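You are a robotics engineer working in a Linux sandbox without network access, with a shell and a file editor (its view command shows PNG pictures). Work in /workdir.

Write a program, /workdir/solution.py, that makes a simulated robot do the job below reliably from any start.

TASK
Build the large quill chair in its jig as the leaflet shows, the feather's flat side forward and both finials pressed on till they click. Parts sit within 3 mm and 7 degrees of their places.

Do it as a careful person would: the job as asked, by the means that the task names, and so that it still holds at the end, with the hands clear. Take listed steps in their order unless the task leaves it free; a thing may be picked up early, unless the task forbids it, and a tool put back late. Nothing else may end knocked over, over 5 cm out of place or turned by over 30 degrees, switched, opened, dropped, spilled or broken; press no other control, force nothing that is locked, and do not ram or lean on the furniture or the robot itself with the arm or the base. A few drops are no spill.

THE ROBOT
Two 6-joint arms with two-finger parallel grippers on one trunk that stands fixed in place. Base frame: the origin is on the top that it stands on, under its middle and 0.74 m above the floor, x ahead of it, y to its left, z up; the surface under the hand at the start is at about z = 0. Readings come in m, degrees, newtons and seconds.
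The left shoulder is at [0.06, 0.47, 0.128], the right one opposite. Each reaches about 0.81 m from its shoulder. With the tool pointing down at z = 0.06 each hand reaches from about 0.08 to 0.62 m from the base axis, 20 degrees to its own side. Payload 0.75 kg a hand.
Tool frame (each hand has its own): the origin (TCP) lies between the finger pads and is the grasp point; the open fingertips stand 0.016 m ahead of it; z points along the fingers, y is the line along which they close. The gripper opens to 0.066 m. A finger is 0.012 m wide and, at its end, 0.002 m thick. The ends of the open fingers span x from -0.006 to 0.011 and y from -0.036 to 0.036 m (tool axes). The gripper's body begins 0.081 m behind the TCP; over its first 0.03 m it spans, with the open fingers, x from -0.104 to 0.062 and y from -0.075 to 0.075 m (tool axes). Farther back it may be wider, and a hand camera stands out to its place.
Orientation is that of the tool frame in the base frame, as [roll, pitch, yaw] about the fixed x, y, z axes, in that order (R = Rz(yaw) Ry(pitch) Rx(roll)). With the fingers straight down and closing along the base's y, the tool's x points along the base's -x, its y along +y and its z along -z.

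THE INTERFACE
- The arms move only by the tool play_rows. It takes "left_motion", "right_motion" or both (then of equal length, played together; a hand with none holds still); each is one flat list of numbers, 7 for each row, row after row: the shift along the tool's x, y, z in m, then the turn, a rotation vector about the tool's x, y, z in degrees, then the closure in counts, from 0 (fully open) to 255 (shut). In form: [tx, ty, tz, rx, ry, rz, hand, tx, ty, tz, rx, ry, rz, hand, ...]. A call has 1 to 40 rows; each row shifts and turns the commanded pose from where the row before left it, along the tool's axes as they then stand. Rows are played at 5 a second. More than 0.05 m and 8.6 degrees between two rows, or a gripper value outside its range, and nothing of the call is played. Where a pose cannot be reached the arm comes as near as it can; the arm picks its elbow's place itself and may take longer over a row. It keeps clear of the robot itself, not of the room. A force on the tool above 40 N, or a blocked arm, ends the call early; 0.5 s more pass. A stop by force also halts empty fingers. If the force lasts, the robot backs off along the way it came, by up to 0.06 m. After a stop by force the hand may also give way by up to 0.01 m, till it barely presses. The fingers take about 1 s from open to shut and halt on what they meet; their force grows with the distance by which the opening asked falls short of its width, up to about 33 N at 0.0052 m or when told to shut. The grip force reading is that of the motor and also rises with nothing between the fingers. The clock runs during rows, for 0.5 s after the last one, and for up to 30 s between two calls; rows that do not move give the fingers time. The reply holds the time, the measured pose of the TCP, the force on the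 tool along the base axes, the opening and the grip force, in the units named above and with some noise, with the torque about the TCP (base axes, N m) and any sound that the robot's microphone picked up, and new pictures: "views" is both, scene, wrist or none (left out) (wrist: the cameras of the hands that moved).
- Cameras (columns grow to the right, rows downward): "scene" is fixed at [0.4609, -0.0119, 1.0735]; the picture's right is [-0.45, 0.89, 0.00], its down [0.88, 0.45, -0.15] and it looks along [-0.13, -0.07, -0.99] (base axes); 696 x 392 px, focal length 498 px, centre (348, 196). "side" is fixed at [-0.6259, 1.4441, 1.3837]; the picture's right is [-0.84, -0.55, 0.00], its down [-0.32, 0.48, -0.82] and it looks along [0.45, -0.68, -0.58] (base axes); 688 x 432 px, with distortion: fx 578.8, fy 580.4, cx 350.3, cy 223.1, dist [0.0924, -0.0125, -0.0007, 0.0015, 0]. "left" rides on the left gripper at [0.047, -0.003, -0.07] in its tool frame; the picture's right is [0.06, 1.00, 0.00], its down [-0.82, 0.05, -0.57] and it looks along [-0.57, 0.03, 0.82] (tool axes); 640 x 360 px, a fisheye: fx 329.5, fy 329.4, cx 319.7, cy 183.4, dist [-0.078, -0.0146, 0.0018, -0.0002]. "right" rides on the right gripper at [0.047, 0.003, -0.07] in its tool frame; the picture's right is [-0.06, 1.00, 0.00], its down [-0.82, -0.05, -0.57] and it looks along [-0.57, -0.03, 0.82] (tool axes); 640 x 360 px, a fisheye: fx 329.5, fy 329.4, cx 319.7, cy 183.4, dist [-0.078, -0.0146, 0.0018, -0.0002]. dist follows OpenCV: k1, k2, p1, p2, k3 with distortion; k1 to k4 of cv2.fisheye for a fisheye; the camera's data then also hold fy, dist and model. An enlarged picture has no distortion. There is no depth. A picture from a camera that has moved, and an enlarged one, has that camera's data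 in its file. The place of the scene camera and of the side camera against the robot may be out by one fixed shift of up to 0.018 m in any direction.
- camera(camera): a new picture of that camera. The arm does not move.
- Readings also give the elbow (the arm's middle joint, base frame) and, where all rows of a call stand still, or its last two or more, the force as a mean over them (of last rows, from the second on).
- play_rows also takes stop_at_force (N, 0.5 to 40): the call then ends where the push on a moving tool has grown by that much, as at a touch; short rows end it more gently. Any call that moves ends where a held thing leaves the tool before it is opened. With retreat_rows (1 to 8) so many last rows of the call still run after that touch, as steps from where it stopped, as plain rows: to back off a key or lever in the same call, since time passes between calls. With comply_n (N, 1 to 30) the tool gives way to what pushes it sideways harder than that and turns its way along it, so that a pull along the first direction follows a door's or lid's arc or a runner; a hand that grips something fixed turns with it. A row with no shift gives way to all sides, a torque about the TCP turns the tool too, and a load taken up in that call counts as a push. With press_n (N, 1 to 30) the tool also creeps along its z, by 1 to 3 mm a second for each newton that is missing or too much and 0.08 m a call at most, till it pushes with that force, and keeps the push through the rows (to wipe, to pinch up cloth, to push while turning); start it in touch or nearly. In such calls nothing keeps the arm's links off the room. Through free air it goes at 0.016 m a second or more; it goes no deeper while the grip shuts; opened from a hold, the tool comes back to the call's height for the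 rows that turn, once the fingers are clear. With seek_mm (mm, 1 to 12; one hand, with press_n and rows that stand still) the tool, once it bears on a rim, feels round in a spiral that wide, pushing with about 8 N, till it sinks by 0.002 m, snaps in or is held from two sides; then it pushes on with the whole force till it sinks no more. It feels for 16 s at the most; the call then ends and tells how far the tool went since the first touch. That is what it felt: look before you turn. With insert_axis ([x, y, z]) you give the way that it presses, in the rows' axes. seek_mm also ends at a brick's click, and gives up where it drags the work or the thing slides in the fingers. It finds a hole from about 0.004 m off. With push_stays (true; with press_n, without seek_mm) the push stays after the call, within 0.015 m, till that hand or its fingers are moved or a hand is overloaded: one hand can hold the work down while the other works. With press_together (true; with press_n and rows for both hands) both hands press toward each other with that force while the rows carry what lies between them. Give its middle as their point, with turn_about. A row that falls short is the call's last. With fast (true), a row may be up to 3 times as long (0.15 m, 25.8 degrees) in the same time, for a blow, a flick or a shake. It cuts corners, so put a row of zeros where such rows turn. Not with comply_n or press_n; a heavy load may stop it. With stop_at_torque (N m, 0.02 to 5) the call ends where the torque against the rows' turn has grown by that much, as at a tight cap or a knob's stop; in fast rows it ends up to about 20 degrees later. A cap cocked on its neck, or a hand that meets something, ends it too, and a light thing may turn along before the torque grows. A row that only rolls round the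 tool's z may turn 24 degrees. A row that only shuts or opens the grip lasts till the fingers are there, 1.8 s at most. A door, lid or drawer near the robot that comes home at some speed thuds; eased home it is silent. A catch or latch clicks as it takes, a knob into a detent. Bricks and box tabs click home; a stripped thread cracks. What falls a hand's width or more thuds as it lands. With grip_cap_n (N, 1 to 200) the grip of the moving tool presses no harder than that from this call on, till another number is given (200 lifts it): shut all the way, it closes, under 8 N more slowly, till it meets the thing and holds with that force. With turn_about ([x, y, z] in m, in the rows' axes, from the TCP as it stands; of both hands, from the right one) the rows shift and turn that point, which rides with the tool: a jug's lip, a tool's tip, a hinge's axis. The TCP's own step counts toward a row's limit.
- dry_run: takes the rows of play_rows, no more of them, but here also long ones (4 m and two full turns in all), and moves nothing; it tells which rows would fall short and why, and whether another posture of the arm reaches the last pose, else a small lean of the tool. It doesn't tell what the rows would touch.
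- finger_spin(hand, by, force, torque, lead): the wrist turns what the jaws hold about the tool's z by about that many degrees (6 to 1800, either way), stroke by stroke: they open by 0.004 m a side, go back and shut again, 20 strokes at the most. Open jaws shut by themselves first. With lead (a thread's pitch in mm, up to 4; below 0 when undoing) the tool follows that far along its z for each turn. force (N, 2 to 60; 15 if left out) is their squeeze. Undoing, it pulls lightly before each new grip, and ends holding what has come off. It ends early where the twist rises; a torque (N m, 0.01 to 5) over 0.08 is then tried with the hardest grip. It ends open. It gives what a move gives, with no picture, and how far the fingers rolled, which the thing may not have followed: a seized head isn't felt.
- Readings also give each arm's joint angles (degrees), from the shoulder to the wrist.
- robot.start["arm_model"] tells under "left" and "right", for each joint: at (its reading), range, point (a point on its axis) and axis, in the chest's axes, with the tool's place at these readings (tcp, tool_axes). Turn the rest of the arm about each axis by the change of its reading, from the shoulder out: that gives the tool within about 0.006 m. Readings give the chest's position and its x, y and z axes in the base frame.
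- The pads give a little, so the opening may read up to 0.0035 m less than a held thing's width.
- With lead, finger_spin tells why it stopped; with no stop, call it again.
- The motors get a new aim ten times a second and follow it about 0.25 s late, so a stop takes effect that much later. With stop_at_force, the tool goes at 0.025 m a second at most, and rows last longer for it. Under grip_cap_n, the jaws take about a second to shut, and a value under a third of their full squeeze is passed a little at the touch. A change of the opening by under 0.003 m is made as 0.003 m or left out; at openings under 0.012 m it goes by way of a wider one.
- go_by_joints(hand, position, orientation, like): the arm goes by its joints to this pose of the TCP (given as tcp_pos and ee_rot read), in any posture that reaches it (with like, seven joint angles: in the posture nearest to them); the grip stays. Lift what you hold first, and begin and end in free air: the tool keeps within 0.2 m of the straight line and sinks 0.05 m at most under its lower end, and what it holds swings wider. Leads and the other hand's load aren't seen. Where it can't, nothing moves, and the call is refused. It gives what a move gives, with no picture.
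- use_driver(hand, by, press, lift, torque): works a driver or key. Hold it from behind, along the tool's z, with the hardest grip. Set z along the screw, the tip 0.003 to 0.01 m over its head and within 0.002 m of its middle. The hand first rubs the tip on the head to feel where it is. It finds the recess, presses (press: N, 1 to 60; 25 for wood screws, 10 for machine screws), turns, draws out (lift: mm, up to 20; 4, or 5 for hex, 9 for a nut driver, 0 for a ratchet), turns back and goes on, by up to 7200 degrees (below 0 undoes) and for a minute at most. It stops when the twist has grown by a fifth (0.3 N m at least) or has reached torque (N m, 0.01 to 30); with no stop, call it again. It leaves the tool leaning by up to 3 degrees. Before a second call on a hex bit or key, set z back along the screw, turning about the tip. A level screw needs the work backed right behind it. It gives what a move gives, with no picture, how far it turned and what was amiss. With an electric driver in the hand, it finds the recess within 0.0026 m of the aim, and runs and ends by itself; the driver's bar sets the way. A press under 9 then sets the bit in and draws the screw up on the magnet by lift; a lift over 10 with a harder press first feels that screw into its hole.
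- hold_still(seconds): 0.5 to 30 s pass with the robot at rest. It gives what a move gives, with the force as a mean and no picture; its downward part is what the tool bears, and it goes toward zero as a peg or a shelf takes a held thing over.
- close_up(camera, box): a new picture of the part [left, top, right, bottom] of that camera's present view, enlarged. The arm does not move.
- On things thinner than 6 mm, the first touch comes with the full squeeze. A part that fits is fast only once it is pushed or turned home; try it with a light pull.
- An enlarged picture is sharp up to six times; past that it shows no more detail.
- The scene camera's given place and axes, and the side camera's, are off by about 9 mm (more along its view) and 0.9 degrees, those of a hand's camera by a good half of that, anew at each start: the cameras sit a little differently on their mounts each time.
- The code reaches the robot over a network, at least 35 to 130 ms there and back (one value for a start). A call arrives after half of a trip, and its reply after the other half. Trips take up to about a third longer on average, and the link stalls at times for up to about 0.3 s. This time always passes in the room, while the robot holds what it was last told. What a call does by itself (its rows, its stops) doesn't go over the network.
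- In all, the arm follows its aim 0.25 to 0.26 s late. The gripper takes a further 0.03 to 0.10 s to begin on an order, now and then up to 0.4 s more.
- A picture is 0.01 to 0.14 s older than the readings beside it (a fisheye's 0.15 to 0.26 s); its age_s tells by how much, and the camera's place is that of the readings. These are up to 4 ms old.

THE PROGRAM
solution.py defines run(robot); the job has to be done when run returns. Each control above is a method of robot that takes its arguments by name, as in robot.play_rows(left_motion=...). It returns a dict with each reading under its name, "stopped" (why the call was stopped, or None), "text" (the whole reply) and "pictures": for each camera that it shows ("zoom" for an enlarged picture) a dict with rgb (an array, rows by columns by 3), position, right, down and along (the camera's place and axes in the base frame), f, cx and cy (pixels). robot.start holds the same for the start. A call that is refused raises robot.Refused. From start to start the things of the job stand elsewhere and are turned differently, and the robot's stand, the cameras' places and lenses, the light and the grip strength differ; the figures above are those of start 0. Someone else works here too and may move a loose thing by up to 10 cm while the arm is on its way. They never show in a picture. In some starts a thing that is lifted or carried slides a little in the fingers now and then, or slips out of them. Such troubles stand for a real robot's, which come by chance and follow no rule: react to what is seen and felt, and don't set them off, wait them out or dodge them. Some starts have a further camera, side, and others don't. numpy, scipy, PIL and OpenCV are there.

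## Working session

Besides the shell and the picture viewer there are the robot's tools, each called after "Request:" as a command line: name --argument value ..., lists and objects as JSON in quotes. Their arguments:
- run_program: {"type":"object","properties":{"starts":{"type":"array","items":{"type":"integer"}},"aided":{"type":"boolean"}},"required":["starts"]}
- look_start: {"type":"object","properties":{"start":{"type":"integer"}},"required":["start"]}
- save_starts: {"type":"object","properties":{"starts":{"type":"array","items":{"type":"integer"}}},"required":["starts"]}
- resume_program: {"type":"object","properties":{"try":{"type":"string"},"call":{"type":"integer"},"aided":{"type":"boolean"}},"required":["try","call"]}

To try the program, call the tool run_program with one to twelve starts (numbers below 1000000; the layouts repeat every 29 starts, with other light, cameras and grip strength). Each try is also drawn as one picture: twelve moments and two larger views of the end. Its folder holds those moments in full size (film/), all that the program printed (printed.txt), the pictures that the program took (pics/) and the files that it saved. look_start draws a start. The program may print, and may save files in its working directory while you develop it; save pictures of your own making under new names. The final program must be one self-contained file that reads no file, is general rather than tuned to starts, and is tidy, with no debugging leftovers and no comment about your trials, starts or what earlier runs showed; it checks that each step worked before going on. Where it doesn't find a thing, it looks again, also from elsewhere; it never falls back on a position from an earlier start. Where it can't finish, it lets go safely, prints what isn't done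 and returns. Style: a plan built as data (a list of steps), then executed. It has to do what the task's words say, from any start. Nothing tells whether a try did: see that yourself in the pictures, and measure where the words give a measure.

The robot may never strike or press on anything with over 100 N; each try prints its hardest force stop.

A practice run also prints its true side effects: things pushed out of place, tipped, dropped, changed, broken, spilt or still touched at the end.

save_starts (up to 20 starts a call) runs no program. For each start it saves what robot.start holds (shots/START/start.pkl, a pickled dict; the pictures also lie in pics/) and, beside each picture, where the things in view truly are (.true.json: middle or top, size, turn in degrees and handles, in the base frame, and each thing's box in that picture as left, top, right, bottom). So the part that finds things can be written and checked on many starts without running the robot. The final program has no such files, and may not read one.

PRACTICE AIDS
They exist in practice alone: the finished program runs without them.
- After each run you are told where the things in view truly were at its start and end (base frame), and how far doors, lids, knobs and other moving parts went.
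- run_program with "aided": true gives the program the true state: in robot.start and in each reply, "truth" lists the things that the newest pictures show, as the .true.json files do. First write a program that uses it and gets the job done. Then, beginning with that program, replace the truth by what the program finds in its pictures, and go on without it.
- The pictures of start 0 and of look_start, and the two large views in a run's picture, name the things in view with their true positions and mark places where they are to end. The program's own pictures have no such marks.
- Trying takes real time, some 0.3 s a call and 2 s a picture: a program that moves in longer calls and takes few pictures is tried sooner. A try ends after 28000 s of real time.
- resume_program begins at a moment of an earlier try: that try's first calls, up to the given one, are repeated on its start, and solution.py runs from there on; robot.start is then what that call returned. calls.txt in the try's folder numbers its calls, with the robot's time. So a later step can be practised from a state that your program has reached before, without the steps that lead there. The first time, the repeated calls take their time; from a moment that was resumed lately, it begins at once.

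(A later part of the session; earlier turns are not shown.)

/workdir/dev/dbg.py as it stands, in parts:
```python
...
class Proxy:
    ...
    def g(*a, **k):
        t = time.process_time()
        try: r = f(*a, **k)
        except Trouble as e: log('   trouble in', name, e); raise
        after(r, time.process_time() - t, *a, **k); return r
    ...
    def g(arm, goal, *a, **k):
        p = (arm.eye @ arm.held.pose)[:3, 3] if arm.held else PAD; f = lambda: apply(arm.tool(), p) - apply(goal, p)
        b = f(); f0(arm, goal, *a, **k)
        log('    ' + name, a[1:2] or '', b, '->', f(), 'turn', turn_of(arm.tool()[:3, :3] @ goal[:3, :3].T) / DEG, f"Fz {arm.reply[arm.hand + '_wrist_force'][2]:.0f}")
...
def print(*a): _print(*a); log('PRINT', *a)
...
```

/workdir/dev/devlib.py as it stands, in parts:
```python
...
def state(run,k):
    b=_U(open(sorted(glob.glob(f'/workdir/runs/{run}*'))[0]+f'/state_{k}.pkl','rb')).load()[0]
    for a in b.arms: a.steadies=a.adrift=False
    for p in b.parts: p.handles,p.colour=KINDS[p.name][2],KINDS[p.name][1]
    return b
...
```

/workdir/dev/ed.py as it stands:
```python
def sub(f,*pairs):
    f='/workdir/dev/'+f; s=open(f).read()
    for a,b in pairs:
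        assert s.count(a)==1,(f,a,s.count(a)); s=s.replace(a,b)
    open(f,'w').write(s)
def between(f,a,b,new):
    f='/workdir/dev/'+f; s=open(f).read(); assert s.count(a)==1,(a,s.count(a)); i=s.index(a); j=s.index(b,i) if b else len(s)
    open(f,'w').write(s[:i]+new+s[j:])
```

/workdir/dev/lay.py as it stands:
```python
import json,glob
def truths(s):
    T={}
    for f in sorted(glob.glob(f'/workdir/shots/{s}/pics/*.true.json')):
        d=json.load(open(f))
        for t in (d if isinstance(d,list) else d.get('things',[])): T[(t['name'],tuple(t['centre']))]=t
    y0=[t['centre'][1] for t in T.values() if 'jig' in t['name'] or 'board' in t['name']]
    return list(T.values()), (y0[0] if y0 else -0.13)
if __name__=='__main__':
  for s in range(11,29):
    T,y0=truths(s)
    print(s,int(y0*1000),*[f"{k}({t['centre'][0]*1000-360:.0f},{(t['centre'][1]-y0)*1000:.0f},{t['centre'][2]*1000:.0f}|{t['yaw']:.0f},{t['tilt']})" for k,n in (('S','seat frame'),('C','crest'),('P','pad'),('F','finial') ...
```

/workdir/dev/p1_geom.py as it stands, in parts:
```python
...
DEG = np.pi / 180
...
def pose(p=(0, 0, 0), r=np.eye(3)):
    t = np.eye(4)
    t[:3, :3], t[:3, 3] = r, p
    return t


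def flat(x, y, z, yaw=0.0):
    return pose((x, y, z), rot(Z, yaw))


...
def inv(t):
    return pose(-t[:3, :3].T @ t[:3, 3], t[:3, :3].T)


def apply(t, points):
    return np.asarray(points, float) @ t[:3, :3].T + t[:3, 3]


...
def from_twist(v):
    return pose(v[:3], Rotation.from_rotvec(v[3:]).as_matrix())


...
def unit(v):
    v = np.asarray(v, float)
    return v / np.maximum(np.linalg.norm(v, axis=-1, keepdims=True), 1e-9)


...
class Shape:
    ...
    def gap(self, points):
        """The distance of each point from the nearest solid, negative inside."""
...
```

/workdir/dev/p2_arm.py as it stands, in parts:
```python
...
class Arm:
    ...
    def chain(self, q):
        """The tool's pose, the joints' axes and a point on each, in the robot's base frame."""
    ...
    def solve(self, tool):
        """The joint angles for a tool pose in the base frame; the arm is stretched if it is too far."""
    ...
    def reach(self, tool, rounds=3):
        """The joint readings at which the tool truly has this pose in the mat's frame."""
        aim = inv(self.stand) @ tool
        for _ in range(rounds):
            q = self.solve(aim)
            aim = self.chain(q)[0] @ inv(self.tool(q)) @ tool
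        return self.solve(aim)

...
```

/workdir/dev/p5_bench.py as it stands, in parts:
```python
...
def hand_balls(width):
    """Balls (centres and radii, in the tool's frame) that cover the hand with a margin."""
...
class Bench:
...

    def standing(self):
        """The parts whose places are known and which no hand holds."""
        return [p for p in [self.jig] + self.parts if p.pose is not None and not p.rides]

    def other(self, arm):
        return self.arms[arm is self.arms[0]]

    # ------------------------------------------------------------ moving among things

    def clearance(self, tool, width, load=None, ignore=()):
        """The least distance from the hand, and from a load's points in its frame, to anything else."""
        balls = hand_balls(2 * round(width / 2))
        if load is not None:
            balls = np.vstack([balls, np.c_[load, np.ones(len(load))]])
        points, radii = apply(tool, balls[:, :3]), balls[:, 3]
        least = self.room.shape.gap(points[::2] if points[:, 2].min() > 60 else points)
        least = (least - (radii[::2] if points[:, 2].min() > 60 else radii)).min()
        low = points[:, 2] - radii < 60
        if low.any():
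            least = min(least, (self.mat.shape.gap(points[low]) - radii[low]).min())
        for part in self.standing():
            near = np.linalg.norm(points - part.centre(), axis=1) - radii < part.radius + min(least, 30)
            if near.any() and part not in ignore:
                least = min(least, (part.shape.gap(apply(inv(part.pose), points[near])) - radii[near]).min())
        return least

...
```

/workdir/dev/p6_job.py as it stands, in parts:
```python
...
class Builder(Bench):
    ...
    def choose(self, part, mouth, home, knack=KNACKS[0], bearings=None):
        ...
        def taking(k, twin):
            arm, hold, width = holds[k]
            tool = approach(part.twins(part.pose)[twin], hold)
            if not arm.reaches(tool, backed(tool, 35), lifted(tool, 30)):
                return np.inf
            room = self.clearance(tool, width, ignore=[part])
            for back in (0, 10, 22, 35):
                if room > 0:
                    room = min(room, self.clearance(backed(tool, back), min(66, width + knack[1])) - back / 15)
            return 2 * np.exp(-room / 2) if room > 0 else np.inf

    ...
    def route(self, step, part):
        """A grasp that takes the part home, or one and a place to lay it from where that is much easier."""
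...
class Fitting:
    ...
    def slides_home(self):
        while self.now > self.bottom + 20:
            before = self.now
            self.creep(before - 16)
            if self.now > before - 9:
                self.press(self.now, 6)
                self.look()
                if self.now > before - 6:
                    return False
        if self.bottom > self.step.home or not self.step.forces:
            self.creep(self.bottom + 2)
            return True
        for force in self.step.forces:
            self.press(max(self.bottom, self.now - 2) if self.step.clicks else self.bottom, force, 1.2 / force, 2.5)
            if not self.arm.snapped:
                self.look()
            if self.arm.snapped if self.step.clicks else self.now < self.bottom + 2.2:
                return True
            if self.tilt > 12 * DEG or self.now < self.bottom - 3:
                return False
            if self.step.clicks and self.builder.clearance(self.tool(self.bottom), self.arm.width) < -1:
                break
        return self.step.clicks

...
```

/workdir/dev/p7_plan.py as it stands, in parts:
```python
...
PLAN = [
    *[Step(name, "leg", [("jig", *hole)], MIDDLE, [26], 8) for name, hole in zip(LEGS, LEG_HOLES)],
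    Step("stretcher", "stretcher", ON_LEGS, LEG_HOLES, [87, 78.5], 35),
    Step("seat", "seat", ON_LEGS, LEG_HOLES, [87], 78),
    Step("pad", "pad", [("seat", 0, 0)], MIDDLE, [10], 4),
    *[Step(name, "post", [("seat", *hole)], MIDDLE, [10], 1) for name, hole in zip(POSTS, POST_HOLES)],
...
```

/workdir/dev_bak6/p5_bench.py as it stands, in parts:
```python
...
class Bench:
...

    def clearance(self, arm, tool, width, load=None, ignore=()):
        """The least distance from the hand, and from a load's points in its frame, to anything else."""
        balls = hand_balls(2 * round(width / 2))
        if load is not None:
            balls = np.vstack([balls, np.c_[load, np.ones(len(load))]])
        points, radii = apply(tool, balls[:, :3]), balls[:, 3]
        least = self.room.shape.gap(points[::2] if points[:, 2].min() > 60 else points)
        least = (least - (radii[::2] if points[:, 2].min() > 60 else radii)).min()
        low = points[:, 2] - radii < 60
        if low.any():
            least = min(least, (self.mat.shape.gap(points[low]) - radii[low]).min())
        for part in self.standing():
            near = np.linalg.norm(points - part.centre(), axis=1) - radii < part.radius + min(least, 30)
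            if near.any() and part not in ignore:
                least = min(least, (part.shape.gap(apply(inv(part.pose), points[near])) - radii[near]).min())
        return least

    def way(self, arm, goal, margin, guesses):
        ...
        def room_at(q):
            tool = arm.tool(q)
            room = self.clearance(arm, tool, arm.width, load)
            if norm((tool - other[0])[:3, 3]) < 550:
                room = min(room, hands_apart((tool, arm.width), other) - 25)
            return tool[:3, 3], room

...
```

```bash
cd /workdir/dev; cat > e.py <<'EOF'
from ed import *
import re
for f in ('p5_bench.py','p6_job.py'):
    s=open(f).read()
    s=s.replace('builder.clearance(self.tool','builder.clearance(self.arm, self.tool').replace('self.clearance(','self.clearance(arm, ')
    open(f,'w').write(s)
sub('p5_bench.py',
("""    def clearance(self, tool, width, load=None, ignore=()):
        \"\"\"The least distance from the hand, and from a load's points in its frame, to anything else.\"\"\"
        balls = hand_balls(2 * round(width / 2))
""","""    def clearance(self, arm, tool, width, load=None, ignore=()):
        \"\"\"The least distance from the hand, its forearm and a load's points (tool's frame) to anything else.\"\"\"
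        balls = np.vstack([hand_balls(2 * round(width / 2)), arm.forearm(tool)])
"""),
("""        least = self.room.shape.gap(points[::2] if points[:, 2].min() > 60 else points)
        least = (least - (radii[::2] if points[:, 2].min() > 60 else radii)).min()
""","""        some = slice(None, None, 2 if points[:, 2].min() > 60 else 1)
        least = (self.room.shape.gap(points[some]) - radii[some]).min()
"""))
sub('p2_arm.py',
("""    # ------------------------------------------------------------ moving

""","""    def forearm(self, tool):
        \"\"\"Balls (centres and radii, in the tool's frame) that cover the forearm, its bulging motor included.\"\"\"
        end, _, pivots = self.chain(self.solve(inv(self.stand @ from_twist(self.errors[:6])) @ tool))
        elbow, wrist = apply(inv(end), pivots[2:4])
        backs, radii = np.array([(25, 50, 75, 100, 140, 180, 220, 260), (45, 60, 62, 62, 42, 40, 40, 50)])
        return np.c_[wrist + np.outer(backs, unit(elbow - wrist)), radii]

    # ------------------------------------------------------------ moving

"""))
EOF
python e.py; awk 'length>120 {print FILENAME": "FNR}' p[1-7]*.py; cat > t21.py <<'EOF'
from devlib import *
from lay import truths
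import copy
S={20:'057_start640008',-80:'055_start502099',-130:'049_start310514'}
for s in [int(a) for a in sys.argv[1:]] or range(29):
    T,y0=truths(s); t=next(t for t in T if 'crest' in t['name'])
    x,y,z=t['centre'][0]*1000-360,(t['centre'][1]-y0)*1000,t['centre'][2]*1000
    if x<0 and s not in (0,14): continue
    b=state(S[round(y0*1000)],11); part=next(p for p in b.parts if p.name=='crest')
    part.pose=flat(x,y,z-10,(t['yaw']+90)*DEG); t0=time.time()
    try: g,pl=b.route(PLAN[11],part)
    except Trouble as e: print(s,round(y0*1000),(round(x),round(y)),e,f'{time.time()-t0:.0f}s',flush=True); continue
    a=part.pose@g.approach; F=g.arm.forearm(a); P=apply(a,F[:,:3])
    fr=min((p.shape.gap(apply(inv(p.pose),P))-F[:,3]).min() for p in b.standing())
    print(s,round(y0*1000),(round(x),round(y)),g.arm.hand,'RELAY' if pl is not None else '',f'cost {g.cost:.1f} open {g.opening} room {b.clearance(g.arm,a,g.opening,ignore=[part]):.1f} fore {fr:.0f}',(g.arm.reach(a)/DEG).round(),f'{time.time()-t0:.0f}s',flush=True)
EOF
python t21.py
```

```text
p6_job.py: 415
0 -80 (-30, -170) right  cost 1.7 open 26 room 4.6 fore 164 [ 32.   5. 127.  20.  40. -81.] 1s
1 -130 (148, -149) right  cost 5.1 open 26 room 0.0 fore 72 [ 28.  35.  78. -12.  70. 114.] 1s
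2 20 (67, 40) left  cost 4.8 open 26 room 0.2 fore 76 [-38.  35.  82. -36.  51.  84.] 1s
4 20 (69, -97) right  cost 5.2 open 26 room 0.2 fore 130 [ 38.  33.  87.  32.  47. -76.] 1s
5 -130 (125, -69) right  cost 3.5 open 26 room 1.7 fore 53 [ 31.  31.  84.   6.  57. -55.] 1s
7 20 (126, -34) left RELAY cost 12.3 open 23 room 0.1 fore 7 [ -45.   53.   45.  -12.   67. -163.] 9s
8 20 (94, -70) right RELAY cost 16.2 open 26 room 1.7 fore 25 [47. 54. 41. -2. 75. -3.] 2s
9 20 (108, -78) right RELAY cost 4.0 open 26 room 1.7 fore 39 [47. 46. 58. -5. 67. 16.] 3s
11 -130 (81, 46) right  cost 5.0 open 26 room 0.2 fore 14 [ 36.  39.  76.  31.  61. -92.] 1s
12 20 (62, -166) right  cost 5.3 open 26 room 0.2 fore 162 [ 33.  23. 103.  35.  40. -79.] 1s
13 20 (147, -69) right RELAY cost 6.0 open 23 room 0.3 fore 68 [ 43.  52.  46.   1.  70. 126.] 10s
14 20 (-13, -147) right  cost 5.1 open 26 room 3.1 fore 165 [ 38.  16. 113.  38.  40. -87.] 1s
15 -130 (101, -4) right  cost 4.4 open 26 room 0.9 fore 32 [  33.   40.   71.   19.   70. -100.] 1s
18 20 (88, -47) right  cost 6.4 open 26 room 1.1 fore 84 [ 44.  37.  80.  23.  40. 131.] 1s
19 -130 (115, -102) right  cost 3.2 open 26 room 0.9 fore 47 [ 34.  21. 104. -12.  35.  23.] 1s
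20 20 (112, 66) left RELAY cost 4.0 open 26 room 1.7 fore 35 [-42.  40.  67.  -2.  61.   5.] 5s
22 -80 (113, -26) right  cost 6.3 open 26 room 1.7 fore 24 [  41.   51.   48.    2.   86. -123.] 1s
23 20 (97, -51) right RELAY cost 5.0 open 23 room 1.4 fore 31 [47. 56. 38.  3. 83. 77.] 16s
24 20 (82, -79) right  cost 5.3 open 26 room 0.2 fore 119 [ 37.  42.  69.  31.  64. -90.] 1s
26 -130 (146, -22) right  cost 4.3 open 26 room 1.7 fore 31 [ 34.  40.  68.   6.  65. -57.] 1s
27 20 (96, -94) right  cost 6.6 open 26 room 0.2 fore 86 [ 50.  29.  94. -20.  30.  32.] 1s
28 20 (75, -4) left  cost 6.3 open 26 room 0.2 fore 51 [-40.  52.  49. -33.  76.  97.] 1s
```

```bash
cd /workdir/dev; ls; wc -l p[1-7]*.py; cat p2_arm.py
```

```text
build.sh
dbg.py
devlib.py
draw.py
e.py
ed.py
lay.py
lint.py
o1.txt
o2.txt
old
p1_geom.py
p2_arm.py
p3_see.py
p4_parts.py
p5_bench.py
p6_job.py
p7_plan.py
sum.sh
t1.py
t10.py
t11.py
t12.py
t13.py
t14.py
t15.py
t16.py
t17.py
t18.py
t19.py
t2.py
t20.py
t21.py
t3.py
t4.py
t5.py
t6.py
t7.py
t8.py
t9.py
vs.py
   229 p1_geom.py
   291 p2_arm.py
   287 p3_see.py
   151 p4_parts.py
   443 p5_bench.py
   678 p6_job.py
    39 p7_plan.py
  2118 total
# ---------------------------------------------------------------- the arms

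class Trouble(Exception):
    """A step did not come off; it may be tried again."""


class Arm:
    """One arm: its chain, the errors of that chain as pictures reveal them, and its moves."""

    UPPER, FORE, HAND, FOOT = np.array([59.55, 0, 300]), 300.0, 199.7, 118.0
    FLANGE = np.array([[0, 0, 1.0], [0, 1, 0], [-1, 0, 0]])
    LOW, HIGH = np.array([[-170, -95, 24, -150, 12, -171], [170, 66, 174, 150, 122, 171]]) * DEG
    # Deviations of the errors: stand (6), joint zeros (6), sag per N m (6), camera mount (6).
    DOUBT = np.r_[25, 25, 5, 0.015, 0.015, 0.06, [0.04] * 6, 1e-6, 0.003, 0.003, 0.01, 0.01, 1e-6,
                  1, 1, 1, 0.008, 0.008, 0.008]
    MISFIT = spread(0.4, 0.08)
    # Per joint: its stiffness in N m per radian, how far it wiggles beyond its friction, and in which phase.
    STIFFNESS = np.array([43, 265, 240, 20, 110, 10.0])
    WIGGLE, PHASE = np.array([0.12, 0.1, 0.1, 0.17, 0.2, 0.15]) * DEG, np.array([0, 1, 3, 0, 1, 2]) * np.pi / 2

    def __init__(self, robot, hand):
        self.robot, self.hand = robot, hand
        start = robot.start
        self.shoulder = 1000 * (np.array(start["chest position"]) + start["arm_model"][hand]["point"][1])
        self.lens = start["pictures"][hand]
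        self.side = np.sign(self.shoulder[1])
        self.stand, self.errors, self.sights = np.eye(4), np.zeros(24), []
        self.error_cov, self.last_sight = np.diag(self.DOUBT ** 2), None
        self.closure, self.held, self.order, self.white = 0, None, None, None
        self.slack, self.creeps = np.zeros(6), 0
        self.snapped = self.steadies = self.adrift = False
        self.lag, self.lag_cov = np.zeros((6, 2)), np.tile(np.diag([0.15, 0.08]) ** 2, (6, 1, 1))
        self.take(start)
        self.mount = inv(self.read) @ camera_of(self.lens)
        self.eye = self.mount

    def take(self, reply):
        turn = Rotation.from_euler("xyz", reply[self.hand + "_ee_rot"], degrees=True).as_matrix()
        self.read = pose(1000 * np.array(reply[self.hand + "_tcp_pos"]), turn)
        self.q = self.solve(self.read)
        self.width = 1000 * reply[self.hand + "_width"]
        self.reply = reply

    def call(self, control, **arguments):
        try:
            reply = getattr(self.robot, control)(**arguments)
        except self.robot.Refused as refusal:
            raise Trouble(f"the {self.hand} arm refused: {refusal}") from refusal
        self.snapped |= any(word in str(reply.get("heard")) for word in ("snap", "click"))
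        return reply

    def chain(self, q):
        """The tool's pose, the joints' axes and a point on each, in the robot's base frame."""
        waist = rot(Z, q[0])
        elbow = self.shoulder + waist @ rot(Y, q[1]) @ self.UPPER
        fore = waist @ rot(Y, q[1] + q[2] - np.pi / 2)
        wrist = elbow + fore[:, 0] * self.FORE
        rolled = fore @ rot(X, q[3])
        end = rolled @ rot(Y, q[4]) @ rot(X, q[5])
        axes = np.array([Z, waist[:, 1], waist[:, 1], fore[:, 0], rolled[:, 1], end[:, 0]])
        pivots = np.array([self.shoulder, self.shoulder, elbow, wrist, wrist, wrist])
        return pose(wrist + end[:, 0] * self.HAND, end @ self.FLANGE), axes, pivots

    def solve(self, tool):
        """The joint angles for a tool pose in the base frame; the arm is stretched if it is too far."""
        w = tool[:3, 3] - tool[:3, 2] * self.HAND - self.shoulder
        far, upper = norm(w), norm(self.UPPER)
        rise, waist = np.arctan2(w[2], np.hypot(w[0], w[1])), np.arctan2(w[1], w[0])
        a, b = (np.arccos(np.clip((u * u + far * far - v * v) / (2 * u * far), -1, 1))
                for u, v in ((upper, self.FORE), (self.FORE, upper)))
        lift = np.arctan2(self.UPPER[2], self.UPPER[0]) - rise - a
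        m = (rot(Z, waist) @ rot(Y, b - rise)).T @ tool[:3, :3] @ self.FLANGE.T
        return np.array([waist, lift, b - rise - lift + np.pi / 2, np.arctan2(m[1, 0], -m[2, 0]),
                         np.arccos(np.clip(m[0, 0], -1, 1)), np.arctan2(m[0, 1], m[0, 2])])

    def load(self, q):
        """The torque of the arm's weight on each joint, in N m."""
        tool, axes, p = self.chain(q)
        torque = np.zeros(6)
        for mass, centre, n in ((0.8, 0.3 * p[1] + 0.7 * p[2], 2), (0.75, 0.45 * p[2] + 0.55 * p[3], 3),
                                (0.85, p[3] + 90 * tool[:3, 2], 6)):
            arm = centre - p[:n]
            torque[:n] += 0.00981 * mass * (axes[:n, 1] * arm[:, 0] - axes[:n, 0] * arm[:, 1])
        return torque

    # ------------------------------------------------------------ where the hand truly is

    def predict(self, q, slopes=False):
        """The camera's pose in the mat's frame by the fitted errors, and how it changes with them."""
        e, load = self.errors, self.load(q)
        tool, axes, pivots = self.chain(q + e[6:12] + e[12:18] * load)
        camera = tool @ self.eye @ from_twist(e[18:])
        place = self.stand @ from_twist(e[:6]) @ camera
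        if not slopes:
            return place
        r = camera[:3, :3]
        joints = np.vstack([(np.cross(axes, camera[:3, 3] - pivots) @ r).T, (axes @ r).T])
        return place, np.hstack([carry(inv(camera)), joints, joints * load, np.eye(6)])

    def learn(self, q, place, info, pull):
        """Refit the errors with one more sight: a camera pose, its information and its gradient."""
        soften = np.linalg.inv(np.eye(6) + info @ self.MISFIT)
        self.sights.append((q, place, soften @ info, soften @ pull))
        for turn in range(4 if len(self.sights) < 8 else 1):
            h, g = np.diag(self.DOUBT ** -2.0), -self.errors / self.DOUBT ** 2
            for at, seen, weight, bias in self.sights[-70:] + self.sights[:-70][:12]:
                guess, j = self.predict(at, True)
                miss = to_twist(inv(guess) @ seen)
                trust = 1.0 if seen is place and not turn else 1 / (1 + miss @ weight @ miss / 30)
                h += trust * j.T @ weight @ j
                g += trust * j.T @ (weight @ miss + bias)
            self.errors = self.errors + np.linalg.solve(h, g)
        self.error_cov = np.linalg.inv(h)

    def camera(self, q=None):
        """The camera's pose; near the latest sight it includes what the fitted errors leave over."""
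        q = self.q if q is None else q
        place = self.predict(q)
        if self.last_sight is not None:
            at, rest = self.last_sight
            place = place @ from_twist(rest * np.exp(-np.sum((q - at) ** 2) / 0.25))
        return place

    def tool(self, q=None):
        return self.camera(q) @ inv(self.eye)

    def reach(self, tool, rounds=3):
        """The joint readings at which the tool truly has this pose in the mat's frame."""
        aim = inv(self.stand) @ tool
        for _ in range(rounds):
            q = self.solve(aim)
            aim = self.chain(q)[0] @ inv(self.tool(q)) @ tool
        return self.solve(aim)

    def reaches(self, *tools):
        return all(self.allows(self.reach(tool)) for tool in tools)

    def allows(self, q, margin=0.0):
        return (q > self.LOW - margin).all() and (q < self.HIGH + margin).all() and self.off_body(q) > -170 * margin

    def off_body(self, q):
        """How far the hand keeps from the arm's own foot; only a folded arm brings it near."""
        if q[2] < 120 * DEG:
            return np.inf
        balls = hand_balls(66)
        x, y, z = (apply(self.chain(q)[0], balls[:, :3]) - self.shoulder).T
        return (np.hypot(np.hypot(x, y), np.maximum(z, 0)) - balls[:, 3]).min() - self.FOOT

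    def forearm(self, tool):
        """Balls (centres and radii, in the tool's frame) that cover the forearm, its bulging motor included."""
        end, _, pivots = self.chain(self.solve(inv(self.stand @ from_twist(self.errors[:6])) @ tool))
        elbow, wrist = apply(inv(end), pivots[2:4])
        backs, radii = np.array([(25, 50, 75, 100, 140, 180, 220, 260), (45, 60, 62, 62, 42, 40, 40, 50)])
        return np.c_[wrist + np.outer(backs, unit(elbow - wrist)), radii]

    # ------------------------------------------------------------ moving

    def lead(self, q, heading):
        """How far the order has to lie beyond q against weight, and against friction for joints on the move."""
        load = self.load(q)
        weight = np.array([0, -0.25 - 0.093 * load[1], -0.16 * load[2], 0, -0.1, 0])
        friction = np.array([0.15, 0.55 + 0.043 * load[1], 0.13 * load[2], 0.15, 0.23, 0.18])
        return (weight + self.lag[:, 0] + heading * np.abs(friction + self.lag[:, 1])) * DEG

    def note_lag(self, q, heading, travelled):
        """Correct the leads by how far from q the joints that moved came to rest."""
        for j in np.flatnonzero(heading):
            far, h = min(1.0, travelled[j] / (10 * DEG)), np.array([1, heading[j]])
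            cov = self.lag_cov[j] + np.diag([0.02 ** 2 + far * 0.06 ** 2, far * 0.02 ** 2])
            gain = cov @ h / (h @ cov @ h + 0.17 ** 2)
            self.lag[j] += gain * np.clip((q[j] - self.q[j]) / DEG, -0.7, 0.7)
            self.lag_cov[j] = cov - np.outer(gain, h @ cov)

    def jump(self, q):
        """Go by the robot's own planning, which also leaves the ordered pose known."""
        tool = self.chain(q)[0]
        self.take(self.call(
            "go_by_joints", hand=self.hand, position=(tool[:3, 3] / 1000).tolist(),
            orientation=Rotation.from_matrix(tool[:3, :3]).as_euler("xyz", degrees=True).tolist()))
        self.order, self.adrift = q, False

    def play(self, orders):
        """Play one row for each set of ordered joint angles. A row cut short leaves the order only roughly known."""
        for i in range(0, len(orders), 40):
            tools = [self.chain(q)[0] for q in [self.order] + orders[i:i + 40]]
            steps = [to_twist(inv(a) @ b) for a, b in zip(tools, tools[1:])]
            rows = [float(v) for s in steps for v in (*s[:3] / 1000, *s[3:] / DEG, self.closure)]
            self.take(self.call("play_rows", **{self.hand + "_motion": rows}))
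            self.order = orders[i:i + 40][-1]
            if self.reply["stopped"] or "out of reach" in self.reply["text"]:
                self.order, self.adrift = self.q + self.lead(self.q, 0), True
                raise Trouble(f"the {self.hand} arm fell short: {self.reply['stopped'] or 'out of reach'}")

    def follow(self, path, pace=30.0, free=True):
        """Bring the joint readings along a path, by at most pace mm a row. In free air the leads are learnt."""
        orders, at, heading = [self.order], self.q, np.zeros(6)
        for q in path:
            moves = np.abs(q - at) > 0.025 * DEG
            heading, at = np.where(moves, np.sign(q - at), heading), np.where(moves, q, at)
            orders.append(np.where(heading, q + self.lead(q, heading), self.order))
        travelled = np.abs(at - self.q)
        self.play(self.timed(orders, pace) + [orders[-1]] * 2 + [at + self.lead(at, 0)])
        if free:
            self.note_lag(path[-1], heading, travelled)
        if travelled.max() > 8 * DEG:
            self.slack, self.creeps = np.zeros(6), 0

    def joints(self, start, goal, count):
        """Joint readings for so many steps along the straight line between two poses in the mat's frame."""
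        shift, turn = (goal - start)[:3, 3], turn_of(goal[:3, :3] @ start[:3, :3].T)
        path = [self.reach(pose(start[:3, 3] + k * shift, Rotation.from_rotvec(k * turn).as_matrix() @ start[:3, :3]))
                for k in np.arange(1, count + 1) / count]
        if not all(self.allows(q, 3 * DEG) for q in path):
            raise Trouble(f"the {self.hand} arm does not reach")
        return path

    def glide(self, *goals, pace=20.0, free=True):
        """Move the tool along straight lines through poses in the mat's frame."""
        legs = zip((self.tool(),) + goals, goals)
        self.follow([q for a, b in legs for q in self.joints(a, b, 2 + int(norm((b - a)[:3, 3]) / 6))], pace, free)

    def wiggle(self, orders):
        """Play orders with a wiggle that dies away at the end; it frees the joints of their friction."""
        size, orders = self.lead(self.q, 1) - self.lead(self.q, 0) + self.WIGGLE, orders + orders[-1:] * 6
        self.play([order + size * np.sin(k * np.pi / 2 + self.PHASE) * min(1, (len(orders) + 6 - k) / 12)
                   for k, order in enumerate(orders)] + orders[-1:])

    def line(self, goal, pace):
        """Orders for a short straight move from where the tool is."""
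        start, lead = self.tool(), self.lead(self.q, 0) + self.slack
        return [q + lead for q in self.joints(start, goal, max(4, int(norm((goal - start)[:3, 3]) / pace)))]

    def creep(self, goal, pace=3.0, free=True):
        """Make a fine move. In free air, what the joints fall short by is made up for from then on."""
        self.wiggle(self.line(goal, pace))
        if free:
            self.creeps += 1
            self.slack += np.clip(self.reach(goal) - self.q, -DEG, DEG) * max(0.4, 1 / (self.creeps + 0.3))

    def settle(self, goal, point, aside, above):
        """Bring a point (tool's frame) to where it is at the goal, within so much aside and above or below."""
        for more in (1, 1, 1.15, 1.3):
            miss = apply(self.tool(), point) - apply(goal, point)
            if norm(miss[:2]) < aside * more and abs(miss[2]) < above * more:
                break
            self.creep(goal)

    def press(self, goal, point, force, keep=1.0, pace=1.5):
        """Go to the goal and push the point (tool's frame) straight down with a force, of which a share is
        kept up. The joints are ordered on by what that force bends them, so it does not slant."""
        tool, axes, pivots = self.chain(self.reach(goal))
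        levers = np.cross(axes, apply(tool, point) - pivots)[:, 2] / 1000
        bend = -levers / self.STIFFNESS
        bend *= max(force, min(1.8 * force, 0.0014 * force / -(bend @ levers)))
        orders = self.line(goal, pace)
        shares = np.r_[np.linspace(0, 1, 8 + int(force / 3))[1:], [1, 1, 1, (1 + keep) / 2, keep] if keep < 1 else []]
        self.wiggle(orders + [orders[-1] + share * bend for share in shares])

    def timed(self, orders, pace):
        """Rows along a line of orders that start and end gently."""
        fine = np.vstack([np.linspace(a, b, 2 + int(np.abs(b - a).max() / (3 * DEG)))[1:]
                          for a, b in zip(orders, orders[1:])])
        fine = np.vstack([orders[0], fine])
        tools = [self.chain(q)[0] for q in fine]
        steps = np.array([to_twist(inv(a) @ b) for a, b in zip(tools, tools[1:])])
        cost = np.maximum.reduce([np.linalg.norm(steps[:, :3], axis=1) / pace,
                                  np.linalg.norm(steps[:, 3:], axis=1) / (min(7.5, 0.4 * pace) * DEG),
                                  np.abs(np.diff(fine, axis=0)).max(1) / (10 * DEG)])
        done = np.r_[0, np.cumsum(cost + 1e-9)]
        n = int(done[-1]) + (3 if done[-1] > 2 else 1)
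        speed = np.minimum(1, 0.34 * np.minimum(np.arange(n) + 1, n - np.arange(n)))
        speed = speed if n > 4 else np.ones(n)
        marks = np.cumsum(speed) / speed.sum() * done[-1]
        return [np.array([np.interp(m, done, fine[:, j]) for j in range(6)]) for m in marks]

    def grip(self, opening):
        self.closure = int(np.clip(255 * (1 - opening / 66), 0, 255))
        self.play([self.order] * 3)

    def picture(self, point=None, size=360):
        """An undistorted picture of a square of the hand camera's view, round a point in the camera's frame."""
        lens, middle = self.lens, np.array([320.0, 180.0])
        if point is not None:
            angle = np.arctan2(np.hypot(*point[:2]), point[2])
            angle *= 1 + np.polyval(np.r_[lens["dist"][::-1], 0], angle ** 2)
            middle = np.array([lens["cx"], lens["cy"]]) + lens["f"] * angle * unit(point[:2])
        corner = np.clip(middle - size / 2, 0, np.array(lens["rgb"].shape[1::-1]) - size).astype(int)
        box = [int(v) for v in (*corner, *(corner + size))]
        return self.call("close_up", camera=self.hand, box=box)["pictures"]["zoom"]
```

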